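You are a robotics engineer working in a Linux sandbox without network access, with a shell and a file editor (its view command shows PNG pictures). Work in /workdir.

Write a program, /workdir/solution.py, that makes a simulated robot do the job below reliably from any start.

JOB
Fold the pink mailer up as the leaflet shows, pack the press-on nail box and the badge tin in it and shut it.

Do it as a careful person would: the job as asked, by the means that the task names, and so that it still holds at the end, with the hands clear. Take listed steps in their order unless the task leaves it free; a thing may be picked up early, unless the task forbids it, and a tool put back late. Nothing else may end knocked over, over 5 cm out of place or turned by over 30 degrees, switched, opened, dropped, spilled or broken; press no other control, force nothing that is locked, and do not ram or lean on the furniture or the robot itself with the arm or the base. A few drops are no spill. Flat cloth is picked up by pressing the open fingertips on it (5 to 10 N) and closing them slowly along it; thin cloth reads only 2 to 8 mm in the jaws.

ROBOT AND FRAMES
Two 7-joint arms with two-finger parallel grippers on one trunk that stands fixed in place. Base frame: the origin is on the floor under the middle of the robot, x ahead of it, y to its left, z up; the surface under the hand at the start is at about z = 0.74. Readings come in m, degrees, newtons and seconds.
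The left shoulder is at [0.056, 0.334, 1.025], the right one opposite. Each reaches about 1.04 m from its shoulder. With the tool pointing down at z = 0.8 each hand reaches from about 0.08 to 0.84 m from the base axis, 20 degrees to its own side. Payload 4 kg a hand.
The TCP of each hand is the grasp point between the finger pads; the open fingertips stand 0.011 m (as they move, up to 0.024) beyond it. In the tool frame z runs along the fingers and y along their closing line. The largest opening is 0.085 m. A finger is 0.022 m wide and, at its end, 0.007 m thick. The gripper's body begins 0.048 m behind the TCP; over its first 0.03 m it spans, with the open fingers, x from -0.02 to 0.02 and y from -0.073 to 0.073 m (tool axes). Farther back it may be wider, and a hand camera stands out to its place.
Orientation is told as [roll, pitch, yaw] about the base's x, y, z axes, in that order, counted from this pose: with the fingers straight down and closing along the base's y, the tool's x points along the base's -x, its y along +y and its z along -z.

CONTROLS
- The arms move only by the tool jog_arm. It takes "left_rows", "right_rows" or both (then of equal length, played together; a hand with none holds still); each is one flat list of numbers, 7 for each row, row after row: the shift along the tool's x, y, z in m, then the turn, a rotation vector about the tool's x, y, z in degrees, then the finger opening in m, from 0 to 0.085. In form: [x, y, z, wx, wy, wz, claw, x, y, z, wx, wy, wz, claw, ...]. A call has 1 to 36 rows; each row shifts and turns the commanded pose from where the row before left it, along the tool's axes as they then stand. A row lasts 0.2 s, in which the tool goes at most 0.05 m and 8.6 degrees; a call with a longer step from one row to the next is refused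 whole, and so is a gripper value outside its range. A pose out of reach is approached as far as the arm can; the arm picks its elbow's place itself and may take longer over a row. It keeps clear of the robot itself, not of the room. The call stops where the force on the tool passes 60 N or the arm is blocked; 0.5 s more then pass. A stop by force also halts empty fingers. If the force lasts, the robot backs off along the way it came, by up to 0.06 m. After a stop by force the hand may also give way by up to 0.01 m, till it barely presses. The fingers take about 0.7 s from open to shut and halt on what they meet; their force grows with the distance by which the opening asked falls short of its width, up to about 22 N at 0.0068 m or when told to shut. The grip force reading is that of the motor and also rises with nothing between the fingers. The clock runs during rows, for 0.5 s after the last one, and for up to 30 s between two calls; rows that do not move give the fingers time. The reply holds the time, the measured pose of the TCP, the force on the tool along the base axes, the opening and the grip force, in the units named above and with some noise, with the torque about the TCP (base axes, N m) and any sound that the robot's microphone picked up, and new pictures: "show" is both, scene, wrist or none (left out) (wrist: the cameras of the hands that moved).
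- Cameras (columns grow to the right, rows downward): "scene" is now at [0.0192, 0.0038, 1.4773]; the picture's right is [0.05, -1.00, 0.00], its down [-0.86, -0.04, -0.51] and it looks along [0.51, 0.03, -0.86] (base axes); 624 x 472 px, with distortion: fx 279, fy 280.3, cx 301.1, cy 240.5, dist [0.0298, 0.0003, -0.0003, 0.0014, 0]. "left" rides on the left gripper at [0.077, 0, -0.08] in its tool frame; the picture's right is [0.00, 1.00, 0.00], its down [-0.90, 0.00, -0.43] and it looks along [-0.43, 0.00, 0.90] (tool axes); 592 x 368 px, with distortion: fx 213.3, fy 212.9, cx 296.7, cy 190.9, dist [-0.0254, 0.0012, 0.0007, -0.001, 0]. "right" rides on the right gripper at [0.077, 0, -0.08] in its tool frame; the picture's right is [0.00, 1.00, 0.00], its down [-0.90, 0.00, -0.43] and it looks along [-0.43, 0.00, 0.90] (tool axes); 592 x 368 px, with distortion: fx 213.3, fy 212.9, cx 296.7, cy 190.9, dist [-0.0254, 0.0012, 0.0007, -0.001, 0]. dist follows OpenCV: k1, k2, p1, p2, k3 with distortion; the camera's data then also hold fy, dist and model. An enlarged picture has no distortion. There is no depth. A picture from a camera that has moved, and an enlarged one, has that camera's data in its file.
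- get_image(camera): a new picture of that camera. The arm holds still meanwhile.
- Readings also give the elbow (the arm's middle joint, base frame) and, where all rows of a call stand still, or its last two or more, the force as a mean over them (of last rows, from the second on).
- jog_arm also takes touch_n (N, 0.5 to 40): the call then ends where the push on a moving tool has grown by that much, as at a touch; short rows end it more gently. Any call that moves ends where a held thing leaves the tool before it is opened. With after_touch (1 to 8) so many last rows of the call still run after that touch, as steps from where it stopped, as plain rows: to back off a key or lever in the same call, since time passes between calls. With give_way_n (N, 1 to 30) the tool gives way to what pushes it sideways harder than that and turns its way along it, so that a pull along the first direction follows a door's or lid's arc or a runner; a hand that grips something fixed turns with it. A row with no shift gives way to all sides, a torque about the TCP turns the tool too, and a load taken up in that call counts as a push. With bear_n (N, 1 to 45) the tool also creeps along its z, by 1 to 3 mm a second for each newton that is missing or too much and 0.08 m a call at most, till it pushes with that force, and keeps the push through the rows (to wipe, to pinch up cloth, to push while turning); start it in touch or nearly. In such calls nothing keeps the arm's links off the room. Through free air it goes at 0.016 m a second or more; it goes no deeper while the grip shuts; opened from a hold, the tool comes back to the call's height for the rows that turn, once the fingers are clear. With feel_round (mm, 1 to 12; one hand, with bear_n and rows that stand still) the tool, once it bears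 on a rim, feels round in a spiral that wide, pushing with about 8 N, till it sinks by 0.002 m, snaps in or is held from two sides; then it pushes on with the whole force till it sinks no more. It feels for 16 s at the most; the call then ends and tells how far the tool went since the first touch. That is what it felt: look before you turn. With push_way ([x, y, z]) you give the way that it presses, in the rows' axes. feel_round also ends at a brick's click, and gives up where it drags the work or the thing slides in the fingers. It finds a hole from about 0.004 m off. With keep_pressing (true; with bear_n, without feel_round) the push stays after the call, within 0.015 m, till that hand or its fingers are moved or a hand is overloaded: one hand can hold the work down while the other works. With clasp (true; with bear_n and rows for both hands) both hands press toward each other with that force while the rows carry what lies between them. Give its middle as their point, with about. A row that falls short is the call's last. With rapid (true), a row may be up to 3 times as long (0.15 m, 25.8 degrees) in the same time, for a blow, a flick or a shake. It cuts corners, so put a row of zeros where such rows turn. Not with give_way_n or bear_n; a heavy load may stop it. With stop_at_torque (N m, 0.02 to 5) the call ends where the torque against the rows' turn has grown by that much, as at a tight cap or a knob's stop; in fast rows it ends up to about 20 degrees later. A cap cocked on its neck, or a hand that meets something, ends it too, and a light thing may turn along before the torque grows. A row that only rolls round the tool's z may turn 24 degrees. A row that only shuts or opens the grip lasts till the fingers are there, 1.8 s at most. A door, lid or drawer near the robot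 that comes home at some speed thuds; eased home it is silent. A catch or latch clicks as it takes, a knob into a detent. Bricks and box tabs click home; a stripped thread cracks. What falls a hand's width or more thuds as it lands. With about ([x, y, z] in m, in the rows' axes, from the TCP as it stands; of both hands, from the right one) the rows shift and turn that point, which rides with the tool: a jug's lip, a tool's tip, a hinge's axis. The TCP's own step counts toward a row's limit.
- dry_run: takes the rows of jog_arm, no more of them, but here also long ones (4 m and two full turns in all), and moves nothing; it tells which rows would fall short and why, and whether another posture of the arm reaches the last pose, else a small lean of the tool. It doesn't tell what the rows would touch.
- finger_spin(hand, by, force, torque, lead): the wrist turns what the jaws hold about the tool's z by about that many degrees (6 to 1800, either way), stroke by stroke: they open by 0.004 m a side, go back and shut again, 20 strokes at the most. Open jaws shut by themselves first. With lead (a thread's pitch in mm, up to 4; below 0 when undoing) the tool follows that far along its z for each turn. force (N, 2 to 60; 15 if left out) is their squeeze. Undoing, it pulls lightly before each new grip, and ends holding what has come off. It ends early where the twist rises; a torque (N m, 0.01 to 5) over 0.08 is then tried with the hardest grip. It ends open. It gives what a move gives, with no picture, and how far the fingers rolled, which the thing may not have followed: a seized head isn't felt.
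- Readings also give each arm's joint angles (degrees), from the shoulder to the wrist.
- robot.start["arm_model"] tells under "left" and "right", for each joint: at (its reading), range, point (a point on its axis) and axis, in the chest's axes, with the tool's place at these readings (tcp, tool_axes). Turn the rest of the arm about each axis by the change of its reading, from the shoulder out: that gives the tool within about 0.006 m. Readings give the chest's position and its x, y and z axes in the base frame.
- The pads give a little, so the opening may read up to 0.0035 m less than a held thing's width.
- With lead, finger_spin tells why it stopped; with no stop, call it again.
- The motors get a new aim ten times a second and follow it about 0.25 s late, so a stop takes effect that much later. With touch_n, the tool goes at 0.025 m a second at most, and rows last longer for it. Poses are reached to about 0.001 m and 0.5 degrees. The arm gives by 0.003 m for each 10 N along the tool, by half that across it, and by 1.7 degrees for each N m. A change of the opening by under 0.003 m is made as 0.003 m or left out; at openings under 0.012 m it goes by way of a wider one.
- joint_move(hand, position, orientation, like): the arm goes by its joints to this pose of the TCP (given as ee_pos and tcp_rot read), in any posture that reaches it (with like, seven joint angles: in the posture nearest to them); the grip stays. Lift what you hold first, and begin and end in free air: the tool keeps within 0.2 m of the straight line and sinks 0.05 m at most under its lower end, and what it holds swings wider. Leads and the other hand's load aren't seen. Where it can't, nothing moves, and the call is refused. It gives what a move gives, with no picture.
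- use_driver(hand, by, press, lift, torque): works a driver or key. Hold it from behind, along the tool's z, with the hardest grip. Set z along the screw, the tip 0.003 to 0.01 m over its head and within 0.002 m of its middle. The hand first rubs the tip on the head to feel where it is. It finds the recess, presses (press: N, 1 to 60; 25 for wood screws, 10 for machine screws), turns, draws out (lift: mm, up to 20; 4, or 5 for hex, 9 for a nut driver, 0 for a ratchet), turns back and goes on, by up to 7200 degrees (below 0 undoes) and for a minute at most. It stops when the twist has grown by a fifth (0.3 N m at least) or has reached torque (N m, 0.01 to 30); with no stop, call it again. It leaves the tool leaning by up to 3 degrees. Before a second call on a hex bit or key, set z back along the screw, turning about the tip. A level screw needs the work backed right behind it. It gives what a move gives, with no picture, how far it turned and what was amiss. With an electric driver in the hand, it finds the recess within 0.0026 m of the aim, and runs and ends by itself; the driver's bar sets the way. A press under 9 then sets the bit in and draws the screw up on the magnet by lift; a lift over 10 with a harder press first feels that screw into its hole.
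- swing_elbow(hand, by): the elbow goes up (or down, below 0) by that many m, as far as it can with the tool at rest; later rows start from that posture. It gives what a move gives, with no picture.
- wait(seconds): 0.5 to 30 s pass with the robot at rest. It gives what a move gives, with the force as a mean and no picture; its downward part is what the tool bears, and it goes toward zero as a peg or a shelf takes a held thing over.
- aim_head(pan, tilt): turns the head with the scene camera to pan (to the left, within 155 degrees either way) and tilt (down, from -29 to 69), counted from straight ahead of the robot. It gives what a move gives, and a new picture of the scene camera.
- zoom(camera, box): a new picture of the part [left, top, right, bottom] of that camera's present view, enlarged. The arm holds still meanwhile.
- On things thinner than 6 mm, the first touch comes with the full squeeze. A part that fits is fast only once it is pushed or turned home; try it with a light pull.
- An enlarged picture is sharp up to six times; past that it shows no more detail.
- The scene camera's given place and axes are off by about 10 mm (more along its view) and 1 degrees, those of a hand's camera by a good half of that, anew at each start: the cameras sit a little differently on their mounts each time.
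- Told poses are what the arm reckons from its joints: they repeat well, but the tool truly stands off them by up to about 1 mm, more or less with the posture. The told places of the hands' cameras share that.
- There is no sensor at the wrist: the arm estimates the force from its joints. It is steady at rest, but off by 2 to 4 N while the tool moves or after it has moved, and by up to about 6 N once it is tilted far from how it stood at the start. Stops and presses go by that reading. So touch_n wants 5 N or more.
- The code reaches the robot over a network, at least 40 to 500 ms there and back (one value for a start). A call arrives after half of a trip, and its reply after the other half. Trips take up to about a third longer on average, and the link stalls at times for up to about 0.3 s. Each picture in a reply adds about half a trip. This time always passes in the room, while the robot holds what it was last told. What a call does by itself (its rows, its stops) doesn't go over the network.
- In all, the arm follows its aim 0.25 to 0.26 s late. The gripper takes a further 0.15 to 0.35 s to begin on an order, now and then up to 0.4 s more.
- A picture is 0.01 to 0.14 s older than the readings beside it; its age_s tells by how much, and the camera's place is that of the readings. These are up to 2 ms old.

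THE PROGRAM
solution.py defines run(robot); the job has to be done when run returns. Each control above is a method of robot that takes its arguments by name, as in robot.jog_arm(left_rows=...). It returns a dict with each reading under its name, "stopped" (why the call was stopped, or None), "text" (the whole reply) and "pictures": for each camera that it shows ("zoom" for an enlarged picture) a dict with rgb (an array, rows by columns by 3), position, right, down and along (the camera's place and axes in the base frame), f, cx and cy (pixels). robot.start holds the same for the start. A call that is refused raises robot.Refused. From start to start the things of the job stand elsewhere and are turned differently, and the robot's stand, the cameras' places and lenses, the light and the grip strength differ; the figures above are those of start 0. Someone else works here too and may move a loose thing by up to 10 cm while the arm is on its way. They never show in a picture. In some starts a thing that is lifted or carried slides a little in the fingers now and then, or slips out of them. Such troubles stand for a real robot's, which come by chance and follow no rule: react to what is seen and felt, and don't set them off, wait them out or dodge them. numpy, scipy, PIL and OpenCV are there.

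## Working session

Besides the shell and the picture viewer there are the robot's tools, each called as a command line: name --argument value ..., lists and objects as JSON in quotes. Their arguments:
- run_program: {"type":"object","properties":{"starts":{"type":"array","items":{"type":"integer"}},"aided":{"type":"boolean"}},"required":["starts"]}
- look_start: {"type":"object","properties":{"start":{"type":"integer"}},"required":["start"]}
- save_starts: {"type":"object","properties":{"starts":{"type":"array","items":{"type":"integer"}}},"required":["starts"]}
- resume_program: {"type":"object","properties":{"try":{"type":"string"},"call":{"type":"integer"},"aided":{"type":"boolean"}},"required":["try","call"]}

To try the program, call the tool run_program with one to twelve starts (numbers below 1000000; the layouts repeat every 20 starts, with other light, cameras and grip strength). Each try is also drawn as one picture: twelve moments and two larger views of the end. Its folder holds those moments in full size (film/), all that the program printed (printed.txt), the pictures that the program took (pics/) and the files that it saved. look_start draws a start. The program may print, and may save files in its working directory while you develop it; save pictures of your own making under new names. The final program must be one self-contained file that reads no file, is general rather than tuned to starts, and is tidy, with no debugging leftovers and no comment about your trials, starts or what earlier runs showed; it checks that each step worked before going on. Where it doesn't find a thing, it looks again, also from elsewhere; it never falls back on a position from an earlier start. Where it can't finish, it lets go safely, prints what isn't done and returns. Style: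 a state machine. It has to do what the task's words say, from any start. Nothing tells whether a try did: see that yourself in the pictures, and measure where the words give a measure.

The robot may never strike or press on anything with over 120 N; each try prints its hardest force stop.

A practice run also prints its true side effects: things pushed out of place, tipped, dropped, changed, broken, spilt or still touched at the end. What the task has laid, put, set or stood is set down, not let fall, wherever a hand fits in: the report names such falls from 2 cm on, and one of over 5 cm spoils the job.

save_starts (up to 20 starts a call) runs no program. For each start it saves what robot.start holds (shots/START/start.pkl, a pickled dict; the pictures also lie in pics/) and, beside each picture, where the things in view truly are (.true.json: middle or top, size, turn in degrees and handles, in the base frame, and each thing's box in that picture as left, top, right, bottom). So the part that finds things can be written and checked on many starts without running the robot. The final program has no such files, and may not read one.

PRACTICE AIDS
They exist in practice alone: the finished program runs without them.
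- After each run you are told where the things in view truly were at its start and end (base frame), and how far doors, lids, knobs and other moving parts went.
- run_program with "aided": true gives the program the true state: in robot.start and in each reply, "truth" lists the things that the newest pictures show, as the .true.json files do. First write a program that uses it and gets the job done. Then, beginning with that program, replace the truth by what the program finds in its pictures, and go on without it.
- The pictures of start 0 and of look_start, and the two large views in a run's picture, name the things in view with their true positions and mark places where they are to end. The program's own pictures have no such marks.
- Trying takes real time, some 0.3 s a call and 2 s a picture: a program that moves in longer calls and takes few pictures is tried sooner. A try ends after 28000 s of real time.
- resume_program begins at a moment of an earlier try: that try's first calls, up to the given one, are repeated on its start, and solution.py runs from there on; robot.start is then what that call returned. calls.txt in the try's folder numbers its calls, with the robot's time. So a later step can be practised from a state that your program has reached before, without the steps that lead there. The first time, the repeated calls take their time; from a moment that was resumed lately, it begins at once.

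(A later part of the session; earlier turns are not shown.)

```bash
cd /workdir; cat src/e_moves.py
```

```text
# ---------------------------------------------------------------- handiwork

class Flap:
    """A flap that lies on the table, and poses of an open hand with a finger's side against its far edge."""

    def __init__(self, hinge, outward, length, camera, opening):
        self.hinge, self.outward, self.length = vec(*hinge, HALF_CARD), outward, length
        self.along = np.cross(Z, outward)
        self.axes, self.opening = leaning(camera=camera), opening

    def underside(self, angle, radius):
        return self.hinge + turn(self.along, -angle) @ (self.outward * radius - HALF_CARD * Z)

    def contact(self, point, aside=0, up=0, yaw=0, roll=0, lean=0):
        """The pose in which the hand's near side meets a point, so far aside of and above its fingertips."""
        tilt = turn(Z, yaw) @ turn(self.along, lean) @ turn(self.outward, roll)
        on_hand = -FINGER_HALF_WIDTH * self.outward + aside * self.along + up * Z
        return tips_at(point + aside * self.along - tilt @ on_hand, tilt @ self.axes, self.opening)

    def prise(self, press, height):
        """One finger drags the edge up, and the hand rolls so that the other gets below it."""
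        finger = self.opening / 2 + FINGER_THICKNESS
        roll = np.degrees(np.arcsin(height / 2 / finger))
        flat, lifted = (self.underside(angle, self.length - press) for angle in (0, self.angle_for(height)))
        return [self.contact(flat - 1.5 * Z, finger, yaw=3),
                self.contact(lifted + 0.5 * Z, finger, yaw=3, roll=roll),
                self.contact(lifted + 0.5 * Z, -finger, height, yaw=-3, roll=roll),
                self.contact(lifted + 1.5 * Z, -finger, height, yaw=-3),
                self.contact(lifted + 2 * Z, 0, height)]

    def angle_for(self, height):
        return np.degrees(np.arcsin(height / (self.length - 4)))

    def push(self, angle, overlap, lean, press=0):
        """Hold the flap at an angle, with the fingers reaching so far past its edge."""
        if angle + lean < 90:
            return self.contact(self.underside(angle, self.length - press), up=overlap, lean=lean)
        return self.contact(self.underside(angle, self.length - overlap), lean=lean)


def beside(side):
    return tips_at((side * 260, -20, 200), leaning(side * 20))


def lid_frame(angle):
    return frame((0, WALL_HINGE, WALL_HEIGHT + HALF_CARD), turn(X, 90 + angle))


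def tuck_frame(lid, tuck):
    return lid_frame(lid) @ frame((0, LID_DEPTH, 0), turn(X, tuck))


def back_ear_axes(side, to_back):
    return leaning(side * 45, to_back, turn(Z, -side * 60) @ -Y)


class Hands:
    """The motions of the job. All begin with the hands at home; the folds are given in the mailer frame."""

    def __init__(self, arms, eyes):
        self.arms, self.eyes = arms, eyes
        self.go = arms.go

    @contextmanager
    def pinned(self, side, spot, axes, via=()):
        """Press the card onto the table with one hand while the other works."""
        pose = touching((*spot, CARD), -Z, axes)
        way = [beside(side), *via, pose.plus(0, -14, 70)]
        self.arms.move({side: way, -side: [beside(-side)]})
        self.eyes.check_unmoved()
        self.go(side, [pose.plus(z=6)])
        self.go(side, [pose.plus(z=-17)], speed=40)
        self.eyes.check_unmoved()
        yield
        self.arms.move({side: way[::-1], -side: [beside(-side)]})

    def pinned_inside(self, side):
        axes = leaning(side * 14, -11)
        via = [tips_at((side * 160, -35, 130), axes), tips_at((side * 50, -22, 110), axes)]
        return self.pinned(side, (side * 24, 6), leaning(side * 10, -11), via)

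    def raise_flap(self, side, flap, angle, press, height, stages, speed):
        """Get behind a flap that stands at an angle, and push it through stages of Flap.push."""
        if angle < 8:
            start = flap.prise(press, height)[0]
            off = start.plus(*flap.outward * (press + 10))
            self.go(side, [off.plus(z=70), off.plus(z=6)])
            self.go(side, [off, start.plus(*flap.outward * -2)], speed=20)
            felt = self.arms.lag(side) @ flap.outward - 2 - press
            if felt > 6:
                raise StepFailed("the flap's edge was not felt where it was seen")
            flap.hinge += flap.outward * felt
            way = flap.prise(press, height)
            self.go(side, way[:1])
            self.go(side, way[1:2], speed=20, spin=15)
            self.go(side, way[2:], speed=20, spin=15)
            if height > 10 and not self.eyes.sees_card_at(side, flap.underside(flap.angle_for(height), flap.length - 4)):
                raise StepFailed("the flap's edge did not come up")
        else:
            stages = [stage for stage in stages if stage[0] > angle - 15]
            off = flap.push(*stages[0]).plus(*flap.outward * 20)
            self.go(side, [off.plus(z=70), off])
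        first = [flap.push(*stage) for stage in stages if stage[0] <= 35]
        if first:
            self.go(side, first, speed=speed - 20, spin=20)
        self.go(side, [flap.push(*stage) for stage in stages[len(first):]], speed=speed)

    def fold_front_wall(self, folds):
        flap = Flap((0, -WALL_HINGE), -Y, 57.8, -Y, 46)
        stages = [(10, 4, 8, 4.5), (16, 4, 20, 4), (25, 4, 25, 3), (35, 5, 25, 2)]
        stages += [(a, np.interp(a, [35, 65], [5, 12]), np.interp(a, [65, 110], [25, 10])) for a in range(45, 156, 10)]
        with self.pinned(RIGHT, (0, 28), leaning(25, 40, -X)):
            self.raise_flap(LEFT, flap, folds.get("front wall", 0), 4.3, 4, stages, 60)
            self.arms.wait(5)
            back = [flap.push(*stage) for stage in stages[::-1] if stage[0] >= 75]
            self.go(LEFT, back + [back[-1].plus(y=-10), back[-1].plus(y=-10, z=50)])

    def raise_lid(self, folds):
        flap = Flap((15, WALL_HINGE), Y, 209.8, -Y, 56)
        stages = [(a, np.interp(a, [8, 30, 75, 85, 100, 150], [20, 16, 14, 16, 20, 22]), 0,
                   np.interp(a, [8, 20], [3, 1])) for a in range(10, 146, 5)]
        with self.pinned(RIGHT, (118, -12), leaning(60, 0, -X)):
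            self.raise_flap(LEFT, flap, folds.get("back wall", 0), 4.6, 20, stages, 80)
            self.arms.wait(1)
            back = [flap.push(*stage) for stage in stages[::-1] if stage[0] >= 85]
            self.go(LEFT, back + [back[-1].plus(y=30, z=10), back[-1].plus(y=30, z=50), back[-1].plus(-200, 30, 50)])

    def fold_back_wall(self, _folds):
        flap = Flap((0, WALL_HINGE), Y, WALL_HEIGHT, Y, 46)
        way_in = [tips_at((-200, 120, 245), leaning(-20, 0, X)), tips_at((0, 135, 240), leaning(0, 5, X), 46),
                  flap.contact(vec(0, 122, 205), lean=8), flap.contact(vec(0, 90, 45), lean=42)]
        way = [flap.push(a, 12, max(10, 120 - a)) for a in range(75, 156, 10)]
        with self.pinned(RIGHT, (118, -12), leaning(60, 0, -X)):
            self.go(LEFT, way_in)
            self.go(LEFT, way, speed=60)
            self.arms.wait(5)
            self.go(LEFT, (way_in + way)[::-1])

    def fold_ear(self, _folds, side, end):
        def push(angle, radius=37):
            wall = 86 + np.interp(angle, [-25, 0, 15, 60, 90, 160], [-8, -5, 5, 3, 0, -7])
            ear = turn(X, end * (wall - 90)) @ turn(Z, -side * end * angle)
            normal = ear @ (-end * Y)
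            if end == FRONT:
                height, axes = 11.4, leaning(side * 18, np.interp(angle, [30, 130], [-12, 4]))
            else:
                height, axes = 15.4, back_ear_axes(side, np.interp(angle, [30, 130], [0, -12]))
            point = vec(side * EAR_HINGE, end * WALL_HINGE, height) + ear[:, 0] * side * radius * [1, 1, 0]
            return touching(point - HALF_CARD * normal, normal, axes)

        way = [push(angle) for angle in (-38, -10, 15, 40, 60, 80, 100, 120, 140, 160 + 2 * end)]
        with self.pinned_inside(-side):
            self.go(side, [way[0].plus(side * 50, 0, 70), way[0].plus(side * 40, 0, 10), way[0]])
            self.go(side, way, speed=60)
            self.arms.wait(4)
            self.go(side, way[-2:4:-1] + [push(60, 40), push(60, 40).plus(side * 50, 0, 70)], speed=100)

    def square_walls(self, _folds):
        """Folding the ears leaves the walls leaning outward: push them upright again."""
        front = touching((78, -WALL_HINGE, 30), Y, leaning(18, -12))
        back = touching((105, 47, 115), -Y, back_ear_axes(RIGHT, 0))
        with self.pinned_inside(LEFT):
            for way in ([front.plus(45, -25, 70), front.plus(45, -25), front.plus(y=-25), front],
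                        [beside(RIGHT), back.plus(70, 70), back.plus(y=70), back]):
                self.go(RIGHT, way[:-1])
                self.go(RIGHT, way[-1:], speed=80)
                self.go(RIGHT, way[-2::-1])

    def raise_side_wall(self, folds, side):
        flap = Flap((side * SIDE_HINGE, 0), side * X, 120.1, -side * X, 46)
        stages = [(12, 12, 15, 2.5), (18, 12, 30, 2), (25, 12, 40, 1), (40, 15, 45), (50, 18, 45),
                  (60, 30, 45), (70, 70, 45), (80, 78, 45), (93, 78, 45)]
        with self.pinned_inside(-side):
            self.raise_flap(side, flap, folds.get(f"{SIDE_NAME[side]} outer wall", 0), 4, 12, stages, 60)
            self.arms.wait(3)
            off = flap.push(45, 78, 55)
            self.go(side, [flap.push(70, 78, 45), off, off.plus(side * 60), off.plus(side * 90, 0, 40)], speed=100)

    def roll_side_wall(self, _folds, side):
        """Roll the wall over the ears and pinch its two layers together, till its tab clicks into the floor."""
        def inner_tip(x, z, lean=0, opening=0):
            axes = leaning(side * lean, -8)
            return tips_at(vec(side * x, -5, z) + axes[:, 1] * np.sign(axes[0, 1]) * side * opening / 2, axes, opening)

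        def through(*stages):
            return [inner_tip(*stage) for stage in stages]

        with self.pinned_inside(-side):
            self.go(side, through((220, 110, 20, 45), (195, 75, 20, 45)))
            self.go(side, through((170, 72, 20, 45), (140, 85, 20, 45), (105, 100, 20, 45), (80, 97, 20, 45),
                                  (62, 85, 20, 45), (50, 62, 20, 50)), speed=60)
            for _ in range(3):
                self.go(side, through((48, 38, 20, 51), (56, 24, 17, 41), (65, 15, 12, 31)), speed=40)
                self.go(side, through((76, 13, 5, 19), (86, 14, 0, 8), (90, 14)) + [0, 0], speed=10)
                self.go(side, [8, 8, 8, inner_tip(86, 3, 0, 8)], speed=20)
                self.go(side, [inner_tip(80, 8, 0, 20), 20, 20, 20], speed=80)
                if self.arms.clicks:
                    break
                self.go(side, through((65, 15, 12, 31), (56, 24, 17, 41)), speed=40)
            self.go(side, through((78, 75, 0, 24), (88, 100, 0, 24)), speed=80)

    def fold_wing(self, folds, side):
        def push(angle):
            lid = lid_frame(np.interp(angle, [-10, 12, 60, 90, 160], [0, 7, 4, 0, -7]))
            wing = lid @ frame((side * WING_HINGE, 46, 0), turn(Y, -side * angle))
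            axes = leaning(side * 18, np.interp(angle, [20, 130], [8, -20]))
            return touching(apply(wing, (side * 42, 0, -HALF_CARD)), wing[:3, 2], axes)

        farthest = 172 if folds.get(f"{SIDE_NAME[side]} wing", 0) > 60 else 163
        way = [push(angle) for angle in (-25, -5, 15, 40, 60, 80, 100, 120, 140, 152, farthest)]
        axes = leaning(-side * 10, -14)
        via = [tips_at((-side * 160, -60, 130), axes), tips_at((-side * 30, -50, 100), axes)]
        with self.pinned(-side, (-side * 24, -5), axes, via):
            self.go(side, [way[0].plus(side * 70, -60, 70), way[0].plus(side * 60, 0, 10), way[0]])
            self.go(side, way, speed=60)
            self.arms.wait(5)
            self.go(side, way[:4:-1] + [push(65), push(65).plus(side * 50, 0, 50)], speed=100)

    def fold_tuck_flap(self, _folds):
        def grip(tuck, radius, opening, lid=0):
            flap = tuck_frame(lid, tuck)
            return tips_at(apply(flap, (0, radius, 0)), flap[:3, :3] @ pointing(-Y, -X), opening)

        self.go(RIGHT, [grip(0, 80, 50).plus(150, -50), grip(0, 80, 50)])
        self.eyes.check_unmoved()
        self.go(RIGHT, [grip(0, 16, 50), grip(0, 16, 4), 4, 4])
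        self.go(RIGHT, [grip(angle, 16, 4, min(angle, 16)) for angle in range(8, 99, 10)], speed=60)
        self.arms.wait(3)
        self.go(RIGHT, [grip(angle, 16, 4, (angle - 50) / 3) for angle in range(85, 54, -10)]
                + [grip(55, 16, 30), 30, grip(55, 75, 30), grip(55, 75, 30).plus(150, 0, 20)])

    def shut_lid(self, folds):
        """Squeeze the tuck flap under the lid, lead it in behind the front wall and press the lid home."""
        def squeeze(lid, tuck, radius=36, lean=0, slack=0):
            on_flap = apply(tuck_frame(lid, tuck), (0, radius, -HALF_CARD))
            normal, hinge = lid_frame(lid)[:3, 2:].T
            across = turn(X, lean) @ Y
            opening = np.clip(((hinge - on_flap) @ normal - HALF_CARD) / (normal @ across) + slack, 0, 85)
            return tips_at(on_flap + across * opening / 2, leaning(0, -lean, -X), opening)

        def press(lid, opening=55):
            axes = leaning(0, np.interp(lid, [70, 85], [-27, 8]), -X)
            on_lid = apply(lid_frame(lid), (0, 68, -HALF_CARD))
            return tips_at(on_lid - axes[:, 1] * np.sign(axes[1, 1]) * opening / 2, axes, opening)

        backstop = touching((-30, 53.4, 25), -Y, leaning(-55, 25))
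        way = [beside(LEFT), backstop.plus(-140, -20, 80), backstop.plus(-100, 25, 40), backstop.plus(y=20)]
        ajar = folds["lid"] > 72
        start = (press(folds["lid"]) if ajar else squeeze(folds["lid"], folds["tuck flap"], slack=18)).plus(z=6)
        self.arms.move({LEFT: way[:2], RIGHT: [start.plus(150, 0, 45), start.plus(z=35)]})
        self.eyes.check_unmoved()
        self.go(LEFT, way[2:])
        self.go(LEFT, [backstop], speed=40)
        self.go(RIGHT, [start])
        if not ajar:
            stages = [(10, 70, 36, 0, 14), (18, 88, 36, 0, 7), (25, 105), (33, 120, 36, 5), (42, 126, 36, 12)]
            stages = [stage for stage in stages if stage[0] > folds["lid"] - 5] + [(52, 126, 36, 20)]
            self.go(RIGHT, [squeeze(*stage) for stage in stages], speed=50)
            self.go(RIGHT, [squeeze(62, 126, 34, 27), squeeze(70, 122, 30, 27)], speed=30)
            self.go(RIGHT, [press(72, 58), press(80), press(85), press(88)], speed=30)
        self.go(RIGHT, [press(90).plus(z=-7)], speed=20)
        self.arms.wait(2)
        self.go(RIGHT, [press(90).plus(z=60)], speed=50)
        self.arms.move({LEFT: way[::-1], RIGHT: [beside(RIGHT)]})

    def drag_blank(self, middle, shift, swing):
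        """Slide and turn the flat blank under the fingertips of both hands."""
        def fingers(part, height):
            place = frame(middle + shift * part, turn(Z, swing * (part - 0.5) - 90))
            return {side: touching((side * 85, 0, CARD + height), -Z, leaning(side * 18)).within(place) for side in SIDES}

        def move(stages, **pace):
            self.arms.move({side: [fingers(*stage)[side] for stage in stages] for side in SIDES}, **pace)

        move([(0, 50)])
        self.eyes.check_unmoved()
        move([(0, 5)])
        move([(0, -8)], speed=40)
        move([(part, -8) for part in np.linspace(0, 1, 13)[1:]], speed=80)
        move([(1, 60)])

    def slide_mailer(self, mailer, goal):
        """Take the mailer by its front wall and slide it to another place."""
        lean = 90 - mailer.folds["front wall"]

        def grip(place, height, opening):
            point = (30, -WALL_HINGE - height * np.tan(np.radians(lean)), height)
            return tips_at(point, leaning(0, -lean, -X), opening).within(on_table(*place))

        self.go(RIGHT, [grip(mailer.place, 110, 30).plus(y=-170, z=40), grip(mailer.place, 110, 30)])
        self.eyes.check_unmoved()
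        self.go(RIGHT, [grip(mailer.place, 27, 30), grip(mailer.place, 27, 0), 0, 0])
        self.go(RIGHT, [grip(goal, 27, 0)], speed=80)
        self.go(RIGHT, [30, 30, grip(goal, 110, 30), grip(goal, 110, 30).plus(y=-170, z=40)])

    def pick(self, side, name, place, mailer):
        """Grip an item across its width, after a close look; gives the pose of the grip."""
        def grip(height, opening):
            easiest = -90 - side * 65
            yaw = easiest + wrap(place[2] - 90 - easiest, 180) if name == "nail box" else -90 - side * 40
            return tips_at((0, 0, height), leaning(0, -15), opening).within(on_table(*place[:2], yaw))

        view, = self.eyes.from_hands({side: grip(70, 85)})
        seen = find_on_table(name, view, mailer, place[:2] - 160, place[:2] + 160)
        if seen is None:
            raise StepFailed(f"the {name} is not under the hand")
        place = seen
        self.go(side, [grip(45, 85)])
        self.go(side, [grip(8, 85)], speed=60)
        if self.arms.lag(side)[2] > 4:
            raise StepFailed(f"the fingers came down on the {name}")
        self.go(side, [grip(8, 70), grip(8, 60), grip(8, 51), 51, 51], speed=25)
        if not 51.8 < self.arms.opening(side) < 58:
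            raise StepFailed(f"the {name} was not gripped")
        self.arms.carrying = side
        return grip(8, 51)

    def let_go(self, side, way):
        self.arms.carrying = None
        self.go(side, way)

    def move_aside(self, side, name, place, mailer, distance):
        grip = self.pick(side, name, place, mailer)
        goal = grip.plus(y=-side * distance - grip.tcp[1, 3])
        self.go(side, [grip.plus(z=4), goal.plus(z=4), goal], speed=100)
        self.let_go(side, [70, 70, 70, Pose(goal.tcp, 70).plus(z=70)])

    def pack(self, side, name, place, mailer):
        """Carry an item low to the mailer, in over the front wall and down onto this side of the floor."""
        def at(x, y, z, opening=51, lean=10):
            return tips_at((side * x, y, z), leaning(-side * lean, -15), opening)

        self.go(side, [self.pick(side, name, place, mailer).plus(z=15)], speed=80)
        self.arms.work = mailer.frame
        self.go(side, [at(190, -60, 23, lean=0)])
        self.eyes.check_unmoved()
        self.go(side, [at(150, -70, 90), at(20, -70, 90), at(20, 3, 85)])
        self.go(side, [at(22, 3, 45), at(36, 3, 25), at(36, 6, 15.5)], speed=50)
        self.let_go(side, [62, 62, 62, at(32, 3, 40, 62), at(20, -10, 90, 62), at(20, -70, 110, 62), beside(side)])
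```

```bash
cd /workdir; cat src/a_geom.py src/b_model.py src/c_arms.py
```

```text
"""Fold a roll-end mailer from its flat blank, pack two things in it and shut it.

Lengths are in mm and angles in degrees. The table frame is the robot's base frame raised to the
table top. The mailer frame lies under the middle of the mailer's floor, with x to its right end
and y toward its lid. One hand pins the mailer down while the other folds; every crease is bent
well past its final angle and held there, because the card springs back.
"""
import re
from collections import Counter
from contextlib import contextmanager, suppress
from enum import Enum, auto
from functools import partial
from typing import Callable, NamedTuple

import cv2
import numpy as np
from scipy.ndimage import map_coordinates
from scipy.optimize import least_squares
from scipy.spatial.transform import Rotation

TABLE_TOP = np.array([0.0, 0.0, 740.0])
X, Y, Z = np.eye(3)
LEFT, RIGHT = SIDES = (-1, 1)
FRONT, BACK = ENDS = (-1, 1)
SIDE_NAME = {LEFT: "left", RIGHT: "right"}
END_NAME = {FRONT: "front", BACK: "back"}


class StepFailed(Exception):
    """A step went wrong; it may be tried again."""


# ---------------------------------------------------------------- geometry

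def vec(*values):
    return np.array(values, float)


def dot(a, b):
    return np.sum(a * b, axis=-1, keepdims=True)


def unit(vectors):
    return vectors / (np.linalg.norm(vectors, axis=-1, keepdims=True) + 1e-12)


def turn(axis, degrees):
    return cv2.Rodrigues(unit(axis) * np.radians(degrees))[0]


def frame(origin=(0, 0, 0), rotation=np.eye(3)):
    matrix = np.eye(4)
    matrix[:3, :3], matrix[:3, 3] = rotation, origin
    return matrix


def on_table(x, y, yaw):
    return frame((x, y, 0), turn(Z, yaw))


def apply(matrix, points):
    return np.asarray(points, float) @ matrix[:3, :3].T + matrix[:3, 3]


def around(points, margin):
    """The points, moved by a margin toward each corner of the table."""
    return points[:, None] + margin * vec((1, 1, 0), (1, -1, 0), (-1, 1, 0), (-1, -1, 0))


def wrap(degrees, period=360):
    return (degrees + period / 2) % period - period / 2


def from_base(position):
    """A position as the robot tells it, in the table frame."""
    return np.array(position) * 1000 - TABLE_TOP


# ---------------------------------------------------------------- the mailer

CARD = 2.8
HALF_CARD = CARD / 2
WALL_HINGE, SIDE_HINGE, EAR_HINGE, WING_HINGE = 51.5, 93.2, 90, 82
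WALL_HEIGHT, LID_DEPTH = 58, 99.9
BLANK_MIDDLE = vec(0, 37, 0)


class Panel:
    """A flat, convex part of the blank, with points along its rim."""

    def __init__(self, parent, outward, corners):
        self.parent = parent
        self.axis = np.cross(outward, Z)
        self.corners = np.array([(*corner, 0) for corner in corners], float)
        self.hinge = self.corners[0]
        edges = np.roll(self.corners, -1, axis=0) - self.corners
        self.normals = unit(np.cross(edges, Z))
        self.normals *= np.sign(self.normals[0] @ (self.hinge - self.corners.mean(axis=0)))
        self.limits = np.sum(self.normals * self.corners, axis=1)
        counts = np.round(np.linalg.norm(edges, axis=1) / 7).astype(int)
        self.rim = np.concatenate([corner + np.outer((np.arange(n) + 0.5) / n, edge)
                                   for corner, edge, n in zip(self.corners, edges, counts)])
        self.rim_normals = np.repeat(self.normals, counts, axis=0)

    def contains(self, points):
        return np.all(points @ self.normals.T <= self.limits, axis=1)


def die_cut():
    """The panels of the blank, parents first; the first corner of each lies on its crease."""
    def strip(x0, x1, y0, y1):
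        return [(x0, y0), (x1, y0), (x1, y1), (x0, y1)]

    tuck = [(77.5, 209.4)] + [(53.5 + 24 * np.cos(a), 237.3 + 24 * np.sin(a)) for a in np.linspace(0, np.pi / 2, 6)]
    ear = [(90, 54.5), (134, 54.5), (137.2, 58), (137.2, 91.2), (118, 105.2), (90, 107)]
    wing = [(82, 112), (100, 120), (116, 133), (126, 145), (131.2, 155), (131.2, 185.3), (82, 202.4)]
    panels = {
        "floor": Panel(None, Y, strip(-93.2, 93.2, -51.5, 51.5)),
        "front wall": Panel("floor", -Y, strip(-90, 90, -51.5, -109.3)),
        "back wall": Panel("floor", Y, strip(-90, 90, 51.5, 109.5)),
        "lid": Panel("back wall", Y, strip(-82, 82, 109.5, 209.4)),
        "tuck flap": Panel("lid", Y, tuck + [(-x, y) for x, y in tuck[::-1]]),
    }
    for side, name in SIDE_NAME.items():
        out = side * X
        for end, wall in END_NAME.items():
            panels[f"{name} {wall} ear"] = Panel(f"{wall} wall", out, [(side * x, end * y) for x, y in ear])
        panels[f"{name} outer wall"] = Panel("floor", out, strip(side * 93.2, side * 151.3, -52.7, 52.7))
        panels[f"{name} wall top"] = Panel(f"{name} outer wall", out, strip(side * 151.3, side * 158.1, -48.7, 48.7))
        panels[f"{name} inner wall"] = Panel(f"{name} wall top", out, strip(side * 158.1, side * 213.3, -45.8, 45.8))
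        panels[f"{name} wing"] = Panel("lid", out, [(side * x, y) for x, y in wing])
    return panels


PANELS = die_cut()
RIM = np.concatenate([panel.rim for panel in PANELS.values()])
RIM_NORMALS = np.concatenate([panel.rim_normals for panel in PANELS.values()])
RIM_PANEL = np.repeat(np.arange(len(PANELS)), [len(panel.rim) for panel in PANELS.values()])
RIM_IS_CUT = ~np.any([panel.contains(RIM + 0.5 * RIM_NORMALS) for panel in PANELS.values()], axis=0)


class Mailer(NamedTuple):
    """Where the mailer lies (x, y, yaw) and how far each crease is folded."""
    place: np.ndarray
    folds: dict

    @property
    def frame(self):
        return on_table(*self.place)

    def folded(self, folds):
        return Mailer(self.place, {**self.folds, **folds})

    def rolled_walls(self):
        return sum(self.folds.get(f"{name} wall top", 0) > 60 for name in SIDE_NAME.values())

    def swaying(self):
        """The creases of standing panels that nothing holds in place yet."""
        walls = [name for name in ("front wall", "back wall") if self.folds.get(name, 0) > 20]
        return (["lid"] if "back wall" in walls else []) + ([] if self.rolled_walls() else walls)

    def panel_frames(self):
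        """For each panel, what takes its points from the flat blank to the table frame."""
        frames = {None: self.frame @ frame(Z * HALF_CARD)}
        for name, panel in PANELS.items():
            bend = turn(panel.axis, self.folds.get(name, 0))
            frames[name] = frames[panel.parent] @ frame(panel.hinge - bend @ panel.hinge, bend)
        return np.array([frames[name] for name in PANELS])

    def points(self, flat=RIM, panels=RIM_PANEL):
        frames = self.panel_frames()[panels]
        return np.einsum("nij,nj->ni", frames[:, :3, :3], flat) + frames[:, :3, 3]

    def card_before(self, eye, points):
        """How far before each point the line of sight first meets the card; -inf where it never does."""
        ahead = np.full(len(points), -np.inf)
        for panel, inverse in zip(PANELS.values(), np.linalg.inv(self.panel_frames())):
            local = apply(inverse, points)
            back = unit(apply(inverse, eye) - local)
            distance = -local[:, 2] / (back[:, 2] + 1e-12)
            met = panel.contains(local + back * distance[:, None])
            ahead[met] = np.maximum(ahead[met], distance[met])
        return ahead


# ---------------------------------------------------------------- arms

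FINGERS_DOWN = np.diag([-1.0, 1.0, -1.0])
FINGER_HALF_WIDTH, FINGER_THICKNESS = 11, 7
ROW_SECONDS, ROWS_PER_CALL = 0.2, 36
HOME_JOINTS = [-75, 36, -93, 108, 37, 78, 62]


class Pose(NamedTuple):
    """Where a hand's TCP is and how far its fingers are open."""
    tcp: np.ndarray
    opening: float

    @property
    def height(self):
        return self.tcp[2, 3]

    def plus(self, x=0, y=0, z=0):
        return self.within(frame((x, y, z)))

    def within(self, parent):
        return Pose(parent @ self.tcp, self.opening)


def pointing(along, camera):
    """Tool axes with the fingers along one direction and the camera toward another."""
    along = unit(along)
    camera = unit(camera - along * (camera @ along))
    return np.column_stack([camera, np.cross(along, camera), along])


def leaning(to_x=0, to_y=0, camera=-Y):
    """Tool axes with the fingers down and the wrist leaning toward +x and +y."""
    return pointing(-vec(np.tan(np.radians(to_x)), np.tan(np.radians(to_y)), 1), camera)


def tips_at(point, axes, opening=0):
    """The pose with the middle of the fingertips, which advance as they shut, at a point."""
    beyond_tcp = np.sqrt(57.5 ** 2 - (opening / 2 - 5.5) ** 2) - 33
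    return Pose(frame(vec(*point) - axes[:, 2] * beyond_tcp, axes), opening)


def touching(point, normal, axes):
    """The pose in which the shut fingertips just meet a face when they move along its normal."""
    reach = FINGER_HALF_WIDTH * abs(axes[:, 0] @ normal) + FINGER_THICKNESS * abs(axes[:, 1] @ normal)
    return tips_at(vec(*point) - normal * reach, axes)


HOME = {side: tips_at((380, -side * 420, 232), leaning(camera=side * Y)) for side in SIDES}


class Arms:
    """Moves both hands through poses given in the frame `work`, and remembers the way back."""

    def __init__(self, robot):
        self.robot = robot
        self.readings = robot.start
        self.work = frame()
        self.aim = {side: Pose(self.measured(side), np.clip(self.opening(side), 0, 85)) for side in SIDES}
        self.trail = []
        self.clicks = 0
        self.carrying = None

    def measured(self, side):
        name = SIDE_NAME[side]
        turned = Rotation.from_euler("xyz", self.readings[name + "_tcp_rot"], degrees=True)
        return frame(from_base(self.readings[name + "_ee_pos"]), turned.as_matrix() @ FINGERS_DOWN)

    def opening(self, side):
        return self.readings[SIDE_NAME[side] + "_opening"] * 1000

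    def lag(self, side):
        """How far the hand is pushed off its aim, along the work axes."""
        return (self.measured(side) - self.aim[side].tcp)[:3, 3] @ self.work[:3, :3]

    def note(self, reply):
        self.readings = reply
        self.clicks += bool(re.search(r"heard:.*click", reply["text"]))
        return reply

    def wait(self, seconds):
        self.note(self.robot.wait(seconds=seconds))

    def go(self, side, way, speed=200, spin=40):
        self.move({side: way}, speed, spin)

    def move(self, ways, speed=200, spin=40):
        """Take each hand through its poses; a plain number in place of a pose is an opening."""
        self.play({side: self.rows(side, way, speed, spin) for side, way in ways.items()})

    def rows(self, side, way, speed, spin):
        """One pose in the table frame for each row of the way."""
        rows = [self.aim[side]]
        for goal in way:
            last = rows[-1]
            goal = goal.within(self.work) if isinstance(goal, Pose) else Pose(last.tcp, goal)
            shift = (goal.tcp - last.tcp)[:3, 3]
            axis = Rotation.from_matrix(last.tcp[:3, :3].T @ goal.tcp[:3, :3]).as_rotvec(degrees=True)
            angle = np.linalg.norm(axis)
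            count = max(1, int(np.ceil(max(np.linalg.norm(shift) / speed, angle / spin) / ROW_SECONDS - 1e-6)))
            for part in np.arange(1, count + 1) / count:
                tcp = frame(last.tcp[:3, 3] + shift * part, last.tcp[:3, :3] @ turn(axis, angle * part))
                rows.append(Pose(tcp, last.opening + (goal.opening - last.opening) * part))
        return rows[1:]

    def play(self, rows):
        """Send rows to the robot, and take them up again where a flap sliding off the fingers stops them."""
        count = max(map(len, rows.values()))
        rows = {side: poses + poses[-1:] * (count - len(poses)) for side, poses in rows.items()}
        done = 0
        while done < count:
            before = dict(self.aim)
            batch = {side: poses[done:done + ROWS_PER_CALL] for side, poses in rows.items()}
            stop = self.send(batch)
            row = re.search(r"row (\d+)", stop or "")
            played = int(row[1]) if row else ROWS_PER_CALL
            self.trail.append({side: [before[side], *poses[:played - 1]] for side, poses in batch.items()})
            done += played
            if stop and "left the tool" in stop and self.carrying:
                self.carrying = None
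            elif row and "left the tool" in stop:
                stop = self.send({side: [batch[side][played - 1] if side in batch else before[side]]
                                  for side in SIDES})
            if stop:
                raise StepFailed(stop)

    def send(self, rows):
        """One call of jog_arm; gives the reason why it fell short, if it did."""
        numbers = {}
        for side, poses in rows.items():
            flat = numbers[SIDE_NAME[side] + "_rows"] = []
            for last, pose in zip([self.aim[side], *poses], poses):
                step = np.linalg.inv(last.tcp) @ pose.tcp
                turned = Rotation.from_matrix(step[:3, :3]).as_rotvec(degrees=True)
                flat += [*(step[:3, 3] / 1000).tolist(), *turned.tolist(), round(float(pose.opening) / 1000, 5)]
        reply = self.note(self.robot.jog_arm(**numbers))
        self.aim.update({side: poses[-1] for side, poses in rows.items()})
        stop = reply["stopped"] or ("a pose was out of reach" if "out of reach" in reply["text"] else None)
        if stop:
            for side in SIDES if reply["stopped"] else rows:
                self.aim[side] = Pose(self.measured(side), self.aim[side].opening)
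        return stop

    def back_out(self):
        """Leave the work the way the hands came. A held thing goes back to its place; empty hands never sink."""
        way_back, self.trail = self.trail[::-1], []
        self.work, loaded, self.carrying = frame(), self.carrying, None
        for batch in way_back:
            ways = {side: poses[::-1] for side, poses in batch.items()}
            for side in set(ways) - {loaded}:
                heights = np.maximum.accumulate([pose.height for pose in (self.aim[side], *ways[side])])
                ways[side] = [pose.plus(z=height - pose.height) for pose, height in zip(ways[side], heights[1:])]
            with suppress(StepFailed):
                self.move(ways)
        self.move({side: [pose.plus(z=max(0, 140 - pose.height))] for side, pose in self.aim.items()})

    def go_home(self):
        """Bring both hands out of the head camera's view, with the arms in their usual posture."""
        self.work = frame()
        away = [side for side in SIDES if not np.allclose(self.aim[side].tcp, HOME[side].tcp, atol=3)]
        if away:
            self.move({side: [HOME[side]] for side in away}, speed=240)
        for side in away:
            self.take_posture(side)
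        self.trail = []

    def take_posture(self, side):
        name, home = SIDE_NAME[side], HOME[side].tcp
        joints_off = np.abs(np.subtract(self.readings[name + "_joint angles"], HOME_JOINTS)).max()
        if joints_off > 12 or not np.allclose(self.measured(side), home, atol=3):
            angles = Rotation.from_matrix(home[:3, :3] @ FINGERS_DOWN).as_euler("xyz", degrees=True)
            self.note(self.robot.joint_move(hand=name, position=((home[:3, 3] + TABLE_TOP) / 1000).tolist(),
                                            orientation=angles.tolist(), like=HOME_JOINTS))
            self.aim[side] = Pose(self.measured(side), self.aim[side].opening)

    def get_ready(self):
        """Go home from any posture: aside first, where the arms have room to swing round."""
        self.work = frame()
        with suppress(StepFailed):
            self.move({side: [Pose(frame(HOME[side].tcp[:3, 3], self.aim[side].tcp[:3, :3]), 0)] for side in SIDES})
        for side in SIDES:
            self.take_posture(side)
        self.go_home()
```

```bash
cd /workdir; cat src/b_vision.py src/b_vision2.py src/d_eyes.py
```

```text
# ---------------------------------------------------------------- seeing

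TINT = 12
ITEM_HEIGHT = 18


class View:
    """A picture, with the place of its camera and the error of that place as far as it is known."""

    def __init__(self, picture, camera, error):
        self.camera, self.error = camera, error
        self.rgb = np.asarray(picture["rgb"], np.float32)
        self.told = frame(from_base(picture["position"]),
                          np.column_stack([picture[axis] for axis in ("right", "down", "along")]))
        self.focal = vec(picture["f"], picture.get("fy") or picture["f"])
        self.centre = vec(picture["cx"], picture["cy"])
        self.distortion = np.zeros(5) if picture.get("dist") is None else picture["dist"]
        self.smooth = cv2.GaussianBlur(self.rgb, (0, 0), 0.8)
        # Well over 0 on the mailer, well under 0 on the green table, near 0 on cut edges and arms.
        self.pink = self.smooth @ np.float32([1, -2, 1])

    def pose(self, error=None):
        error = self.error if error is None else error
        return self.told @ frame(error[:3], cv2.Rodrigues(np.radians(error[3:]))[0])

    @property
    def eye(self):
        return self.pose()[:3, 3]

    def project(self, points, error=None):
        local = apply(np.linalg.inv(self.pose(error)), points)
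        x, y = np.moveaxis(np.clip(local[..., :2] / np.maximum(local[..., 2:], 1), -3, 3), -1, 0)
        k1, k2, p1, p2, k3 = self.distortion
        r2 = np.minimum(x * x + y * y, 4)
        radial = 1 + r2 * (k1 + r2 * (k2 + r2 * k3))
        return self.centre + self.focal * np.stack([x * radial + 2 * p1 * x * y + p2 * (r2 + 2 * x * x),
                                                    y * radial + 2 * p2 * x * y + p1 * (r2 + 2 * y * y)], -1)

    def shows(self, pixels, margin=4):
        return np.all((pixels > margin) & (pixels < np.subtract(self.pink.shape[::-1], margin)), axis=-1)

    def from_above(self, image, grid):
        """The image at a grid of points in the table frame."""
        return cv2.remap(image, self.project(grid).astype(np.float32), None, cv2.INTER_LINEAR)


def level_grid(low, high, height, step):
    x, y = np.mgrid[low[0]:high[0]:step, low[1]:high[1]:step]
    return np.stack([x, y, np.full(x.shape, height)], axis=-1).astype(float)


def sample(image, pixels, order=1):
    return map_coordinates(image, np.moveaxis(pixels, -1, 0)[::-1], order=order)


class Rim:
    """The points of the mailer's rim that a view should show, and where the pink really ends near them."""

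    def __init__(self, view, mailer, reach):
        self.view = view
        self.find(*self.choose(mailer), reach)

    def choose(self, mailer):
        """Keep the points in sight that lie on the outline or beside a cut edge that faces the camera."""
        eye, turns = self.view.eye, mailer.panel_frames()[RIM_PANEL, :3, :3]
        outward, normal = np.einsum("nij,nj->ni", turns, RIM_NORMALS), turns[:, :, 2]
        sight, along = unit(eye - mailer.points()), np.cross(outward, normal)
        across = unit(np.cross(sight, along))
        across *= np.sign(dot(across, outward))
        round_crease = dot(across, outward) * RIM_NORMALS + dot(across, normal) * Z
        flat = RIM + HALF_CARD * np.where(RIM_IS_CUT[:, None], np.sign(dot(sight, normal)) * Z, round_crease)
        points = mailer.points(flat)
        in_sight = self.view.shows(self.view.project(points)) & (mailer.card_before(eye, points - 2 * outward) < 4)
        on_outline = np.isinf(mailer.card_before(eye, points + 4 * across))
        by_cut_edge = RIM_IS_CUT & (dot(outward, sight)[:, 0] > 0.5)
        edge_on = np.abs(dot(normal, sight)[:, 0]) < 0.07
        keep = in_sight & (on_outline | by_cut_edge) & ~edge_on
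        self.flat, self.panels = flat[keep], RIM_PANEL[keep]
        return points[keep], along[keep], across[keep]

    def find(self, points, along, across, reach):
        """Look across the rim, up to reach either way, for the steepest drop in pink."""
        pixels = self.view.project(points)
        normals = unit(self.view.project(points + along) - pixels)[:, ::-1] * [1, -1]
        per_mm = dot(self.view.project(points + across) - pixels, normals)
        self.normals = normals * np.sign(per_mm)
        steps = np.linspace(-1, 1, 49)
        offsets = steps * np.maximum(reach * np.abs(per_mm), 2)
        lines = pixels[:, None] + offsets[..., None] * self.normals[:, None]
        inner, outer = (np.maximum(sample(self.view.pink, lines + d * self.normals[:, None]), -15) for d in (-1.2, 1.2))
        drop = (inner - outer) * (inner > 15) * (1 - 0.3 * steps ** 2)
        best = drop.argmax(axis=1)
        self.found = (drop.max(axis=1) > 12) & (np.abs(steps[best]) < 1)
        self.pixels = lines[np.arange(len(lines)), best]

    def misfit(self, mailer, error):
        pixels = self.view.project(mailer.points(self.flat, self.panels), error)
        return dot(pixels - self.pixels, self.normals)[self.found, 0]


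def fit_mailer(views, guess, creases=(), calibrate=False, reaches=(14, 9, 5, 3, 2)):
    """Fit the mailer's place and these creases to its rim; with calibrate, the cameras' errors too."""
    errors = {view.camera: view.error for view in views} if calibrate else {}
    values = np.concatenate([guess.place, [guess.folds.get(name, 0) for name in creases], *errors.values()])
    split = 3 + len(creases)
    expected = np.r_[values[:split], np.zeros(6 * len(errors))]
    spread = vec(30, 30, 10, *[6] * len(creases), *[8, 8, 12, 1, 1, 1] * len(errors))

    def unpack(values):
        return (Mailer(values[:3], guess.folds).folded(dict(zip(creases, values[3:split]))),
                dict(zip(errors, values[split:].reshape(-1, 6))))

    def residuals(values, rims, softness):
        mailer, errors = unpack(values)
        misfit = np.concatenate([rim.misfit(mailer, errors.get(rim.view.camera)) for rim in rims])
        return np.r_[misfit / (1 + (misfit / softness) ** 2) ** 0.4, (values - expected) / spread]

    for reach in reaches:
        rims = [Rim(view, unpack(values)[0], reach) for view in views]
        values = least_squares(residuals, values, args=(rims, reach / 3), x_scale=spread, max_nfev=8).x
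        for view in views:
            view.error = unpack(values)[1].get(view.camera, view.error)
    return unpack(values)[0]


def agreement(views, mailer, panels=PANELS):
    """The share of these panels' rim that is seen where it should be."""
    numbers = [list(PANELS).index(name) for name in panels]
    rims = [Rim(view, mailer, 2) for view in views]
    found = np.concatenate([rim.found[np.isin(rim.panels, numbers)] for rim in rims])
    return (found.sum() + 1) / (len(found) + 3)


def search_mailer(views, guess, reach, swing):
    """Try places and turns round the guess for the one at which the card covers most pink."""
    inside = Mailer(np.zeros(3), guess.folds).points(RIM - 6 * RIM_NORMALS)[::6]
    spots = level_grid(guess.place[:2] - reach, guess.place[:2] + reach + 1, 0, 10).reshape(-1, 1, 3)
    yaws = guess.place[2] + np.arange(-swing, swing + 1, 5)
    cover = np.zeros((len(yaws), len(spots)))
    for view in views:
        is_pink = cv2.GaussianBlur(np.clip(view.pink / 30, -1, 1), (0, 0), 2)
        cover += [sample(is_pink, view.project(spots + inside @ turn(Z, yaw).T), 0).mean(axis=1) for yaw in yaws]
    yaw, spot = np.unravel_index(cover.argmax(), cover.shape)
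    return Mailer(vec(*spots[spot, 0, :2], yaws[yaw]), guess.folds)


def silhouette(view, mailer):
    mask = np.zeros(view.pink.shape, np.uint8)
    for panel, placed in zip(PANELS.values(), mailer.panel_frames()):
        cv2.fillConvexPoly(mask, np.int32(view.project(apply(placed, panel.corners)).round()), 1)
    return cv2.dilate(mask, np.ones((5, 5)))


def mismatch(view, mailer, rivals):
    """The share of the mailer's area that shows table, or pink where only the rival folds would put card."""
    shape = silhouette(view, mailer)
    only_rivals = np.max([silhouette(view, mailer.folded(folds)) for folds in rivals], axis=0) > shape
    leaflet_row = view.project(vec(*mailer.place[:2], 0) + 170 * X)[1] if view.camera == "scene" else 0
    only_rivals[:max(0, int(leaflet_row))] = False
    wrong = (cv2.erode(shape, np.ones((5, 5))) & (view.pink < 0)) | (only_rivals & (view.pink > TINT))
    return cv2.morphologyEx(wrong, cv2.MORPH_OPEN, np.ones((5, 5))).sum() / (shape.sum() + 1)


def track_mailer(views, last, hoped):
    """The mailer after a step that may have made the hoped folds fully, partly or not at all."""
    creases = list(dict.fromkeys([*hoped, *last.swaying()]))
    before = {name: last.folds.get(name, 0) for name in hoped}
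    best, best_score = None, -np.inf
    for part in (1, 0, 0.75, 0.5, 0.25) if hoped else (1,):
        guess = last.folded({name: part * hoped[name] + (1 - part) * before[name] for name in hoped})
        fits = [fit_mailer(views, guess, creases)]
        if best_score < 0.8 and agreement(views, fits[0]) < 0.8:
            fits.append(fit_mailer(views, search_mailer(views, guess, 190, 90), creases))
        for mailer in fits:
            whole = agreement(views, mailer)
            wrong = np.mean([mismatch(view, mailer, (before, hoped)) for view in views])
            score = whole + agreement(views, mailer, hoped or PANELS) / 3 - 10 * wrong
            if whole > 0.7 and score > best_score:
                best, best_score = mailer, score
        if best_score > 1.1:
            break
    return best


def largest_patch(mask):
    count, labels, stats, _ = cv2.connectedComponentsWithStats(np.uint8(mask))
    return labels == 1 + stats[1:, cv2.CC_STAT_AREA].argmax() if count > 1 else labels > 0


def free_span(views, mailer):
    """The x of the table's near edge, and of the first big thing behind the blank, straight ahead."""
    grid = level_grid((130, -300), (950, 300), 0, 3)
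    free = np.max([view.from_above(np.uint8(view.pink < -TINT) | silhouette(view, mailer), grid) for view in views], axis=0)
    taken = cv2.morphologyEx(1 - cv2.medianBlur(free, 5), cv2.MORPH_OPEN, np.ones((15, 45)))
    free = largest_patch(taken == 0)[:, np.abs(grid[0, :, 1]) < 110]
    x = grid[free.all(axis=1), 0, 0]
    if len(x) == 0 or np.ptp(x) < 350:
        raise StepFailed("no free stretch of table was seen")
    return x.min(), x.max()


def find_tin(view, grid, allowed, _mailer):
    """The place (x, y, 0) round which the edges in a view from above best form the tin's rim."""
    step = grid[1, 0, 0] - grid[0, 0, 0]
    image = view.from_above(view.smooth, grid)
    slope = cv2.Sobel(image, -1, 0, 1) + 1j * cv2.Sobel(image, -1, 1, 0)
    edges = np.sum(slope ** 2, axis=2)
    edges /= np.abs(edges) + 60 ** 2
    span = np.arange(-(30 // step), 30 // step + 1) * step
    offsets = span[:, None] + 1j * span
    ring = (np.abs(np.abs(offsets) - 25) < 3) * np.exp(2j * np.angle(offsets))
    match = sum(cv2.filter2D(np.float32(part(edges)), -1, np.float32(part(ring))) for part in (np.real, np.imag))
    match *= allowed / np.abs(ring).sum()
    if match.max() < 0.3:
        return None
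    return grid[largest_patch(match > 0.95 * match.max())].mean(axis=0) * [1, 1, 0]


def find_nail_box(view, grid, allowed, mailer):
    """The place (x, y, yaw of the long side) at which the box has the outline of the purple patch."""
    table = view.smooth[view.pink <= np.percentile(view.pink, 15)].mean(axis=0) + 1
    warmth = np.sqrt(1.06 * table[0] / table[2])
    red, green, blue = np.moveaxis(view.from_above(view.smooth, grid) * [1 / warmth, 1, warmth], -1, 0)
    purple = allowed & (red + blue - 2 * green > TINT) & (blue - green > 0.7 * (red - green))
    purple = cv2.morphologyEx(cv2.medianBlur(np.uint8(purple), 3), cv2.MORPH_CLOSE, np.ones((7, 7)))
    patch = grid[largest_patch(purple)][:, :2]
    if len(patch) < 100:
        return None
    middle, _, yaw = cv2.minAreaRect(np.float32(patch))
    top, eye = grid[0, 0, 2], view.eye
    corners = np.array([(x, y, z) for x in (-45, 45) for y in (-27.5, 27.5) for z in (top - ITEM_HEIGHT, top)])
    ways = np.array([turn(Z, yaw + angle)[:2, 0] for angle in range(0, 360, 15)]).T

    def misfit(place):
        points = apply(on_table(*place), corners)
        outline = eye + (points - eye) * (top - eye[2]) / (points - eye)[:, 2:]
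        extents = outline[:, :2] @ ways
        hidden = (mailer.card_before(eye, points) > 25)[extents.argmax(axis=0)]
        excess = extents.max(axis=0) - (patch @ ways).max(axis=0)
        return np.where(hidden & (excess > 0), 0.02 * excess, excess)

    fit = min((least_squares(misfit, vec(*middle, yaw + quarter), loss="soft_l1") for quarter in (0, 90)),
              key=lambda fit: fit.cost)
    return fit.x if np.abs(fit.fun).mean() < 7 else None


ITEM_FINDERS = {"nail box": find_nail_box, "badge tin": find_tin}
ITEM_RADIUS = {"nail box": 53, "badge tin": 27}


def find_on_table(name, view, mailer, low, high):
    grid = level_grid(low, high, ITEM_HEIGHT, 1.5)
    return ITEM_FINDERS[name](view, grid, view.from_above(1 - silhouette(view, mailer), grid) > 0, mailer)


def find_in_mailer(name, view, mailer):
    grid = level_grid(mailer.place[:2] - 130, mailer.place[:2] + 130, CARD + ITEM_HEIGHT, 1)
    inside = np.all(np.abs(apply(np.linalg.inv(mailer.frame), grid))[..., :2] < (85, 55), axis=-1)
    return ITEM_FINDERS[name](view, grid, inside, mailer)


# ---------------------------------------------------------------- looking

class Eyes:
    """Looks with the head while the hands are at home, and with the hands where the head sees too little."""

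    def __init__(self, robot, arms):
        self.robot, self.arms = robot, arms
        self.errors = {camera: np.zeros(6) for camera in ("scene", *SIDE_NAME.values())}
        self.head = None
        self.head_sees = True
        self.watched = None

    def aim_head(self):
        self.head = View(self.robot.aim_head(pan=0, tilt=57)["pictures"]["scene"], "scene", self.errors["scene"])

    def enlarge(self, points, whole=None):
        """A closer view of these points, from the head unless another camera's whole view is given."""
        whole = whole or self.head
        size, error = vec(*whole.pink.shape[::-1]), self.errors[whole.camera]
        pixels = whole.project(points, error).reshape(-1, 2)
        middle, half = (pixels.max(axis=0) + pixels.min(axis=0)) / 2, size * np.max(np.ptp(pixels, axis=0) / size) / 2
        box = np.clip([middle - half, middle + half], 0, size - 1).astype(int).ravel().tolist()
        return View(self.robot.zoom(camera=whole.camera, box=box)["pictures"]["zoom"], whole.camera, error)

    def from_hand(self, side):
        name = SIDE_NAME[side]
        return View(self.robot.get_image(camera=name)["pictures"][name], name, self.errors[name])

    def from_hands(self, poses):
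        self.arms.move({side: [pose] for side, pose in poses.items()})
        self.arms.wait(0.5)
        return [self.from_hand(side) for side in poses]

    def from_the_side(self, mailer):
        """The mailer's profile, which tells a shut lid from one that is ajar."""
        self.arms.work = mailer.frame
        whole, = self.from_hands({RIGHT: tips_at((200, 20, 70), leaning(65))})
        view = self.enlarge(around(mailer.points(), 30), whole)
        self.arms.go_home()
        return view

    def from_lookout(self, x, y, sides=SIDES, out=190):
        """Views of a place from the raised hands, which go home again."""
        self.arms.work = on_table(np.clip(x, 400, 500), np.clip(y, -80, 80), -90)
        views = self.from_hands({side: tips_at((side * out, -60, 215), leaning(side * 38, 0, -side * X), 85)
                                 for side in sides})
        self.arms.go_home()
        return views

    def viewpoints(self, points):
        """Ever further looks at these points, each as a list of views."""
        if self.head_sees:
            for margin in (25, 130):
                yield [self.enlarge(around(points, margin))]
        yield self.from_lookout(*points.mean(axis=0)[:2])

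    def find_blank(self):
        """The flat blank anywhere on the table, roughly."""
        for views in self.viewpoints(vec((250, -420, 0), (800, 420, 0))):
            for view in views:
                blank = fit_mailer([view], search_mailer([view], Mailer(vec(520, 0, 0), {}), 250, 180))
                if agreement([view], fit_mailer([view], blank, calibrate=True)) > 0.65:
                    return blank
        raise StepFailed("the flat mailer was not found")

    def calibrate(self, blank):
        """Find the blank's true place and each camera's error from views of it with the wrists turned."""
        views = [self.enlarge(around(blank.points(), 50))]
        x, y, _ = apply(blank.frame, BLANK_MIDDLE)
        for side in SIDES:
            self.arms.work = on_table(min(x, 560), y, -90)
            for spot, swing in (((side * 40, 50), 70), ((side * 90, 0), 0), ((side * 40, -50), -70)):
                axes = leaning(camera=turn(Z, side * swing) @ (-side * X))
                views += self.from_hands({side: tips_at((*spot, 140), axes)})
            self.arms.go_home()
        reaches = (35, 25, 15, 9, 5, 3, 2, 2)
        views = [view for view in views if agreement([view], fit_mailer([view], blank, (), True, reaches)) > 0.65]
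        if len(views) < 3:
            raise StepFailed("the hand cameras did not see the flat mailer")
        for view in views:
            view.error = np.zeros(6)
        blank = fit_mailer(views, blank, (), True, reaches)
        if min(agreement([view], blank) for view in views) < 0.55:
            raise StepFailed("the views of the flat mailer disagree")
        self.errors.update({view.camera: view.error for view in views})
        self.head_sees = views[0].camera == "scene" and agreement(views[:1], blank) > 0.8
        return blank

    def find_span(self, blank):
        return free_span(next(self.viewpoints(vec((150, -300, 0), (900, 300, 0)))), blank)

    def find_mailer(self, last, hoped):
        points = np.r_[last.points(), last.folded(hoped).points()]
        profile = [self.from_the_side(last)] if hoped.get("lid", 0) > 45 else []
        for views in self.viewpoints(points):
            mailer = track_mailer(views + profile, last, hoped)
            if mailer:
                return mailer
        raise StepFailed("the mailer was not found")

    def find_items(self, names, mailer, span):
        """The places of these items on the table."""
        low, high = (span[0] - 20, -650), (span[1] + 50, 650)
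        found = {}
        for view in self.item_views(mailer, low, high):
            for name in set(names) - set(found):
                place = find_on_table(name, view, mailer, low, high)
                if place is not None:
                    found[name] = place
            if len(found) == len(names):
                return found
        raise StepFailed(f"the {' and the '.join(set(names) - set(found))} could not be found")

    def item_views(self, mailer, low, high):
        if self.head_sees:
            yield self.enlarge(vec((350, low[1], 0), (350, high[1], 0), (high[0], 0, 0), (low[0], 0, 0)))
        for side in SIDES:
            view, = self.from_hands({side: tips_at((470, -side * 330, 230), leaning(0, -side * 15, side * Y), 85)})
            self.arms.go_home()
            yield view
        yield from self.from_lookout(*mailer.place[:2])

    def find_packed(self, name, mailer):
        """An item's place in the mailer frame, or None if it isn't seen in the mailer."""
        for views in self.viewpoints(mailer.points()):
            for view in views:
                place = find_in_mailer(name, view, mailer)
                if place is not None:
                    return vec(*apply(np.linalg.inv(mailer.frame), (*place[:2], 0))[:2], place[2] - mailer.place[2])
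        return None

    def sees_card_at(self, side, point):
        view = self.from_hand(side)
        return sample(view.pink, view.project(apply(self.arms.work, [point])))[0] > 0

    def watch(self, mailer):
        """Remember how the mailer looks before the hands set out."""
        points = around(mailer.points(), 40)
        self.watched = (points, self.enlarge(points).pink) if self.head_sees else None

    def check_unmoved(self):
        """Fail if there is pink now where the table was, a hand's load aside: arms only ever hide pink."""
        if self.watched:
            points, before = self.watched
            level = 0.7 * np.median(before[before > TINT])
            view = self.enlarge(points)
            gained = cv2.erode(np.uint8((before < 0) & (view.pink > level)), np.ones((3, 3)))
            if self.arms.carrying:
                load = around(apply(self.arms.measured(self.arms.carrying), [20 * Z]), 70)
                cv2.fillConvexPoly(gained, cv2.convexHull(np.int32(view.project(load[0]))), 0)
            if gained.sum() > 0.02 * np.sum(before > TINT):
                raise StepFailed("the mailer was moved")
```

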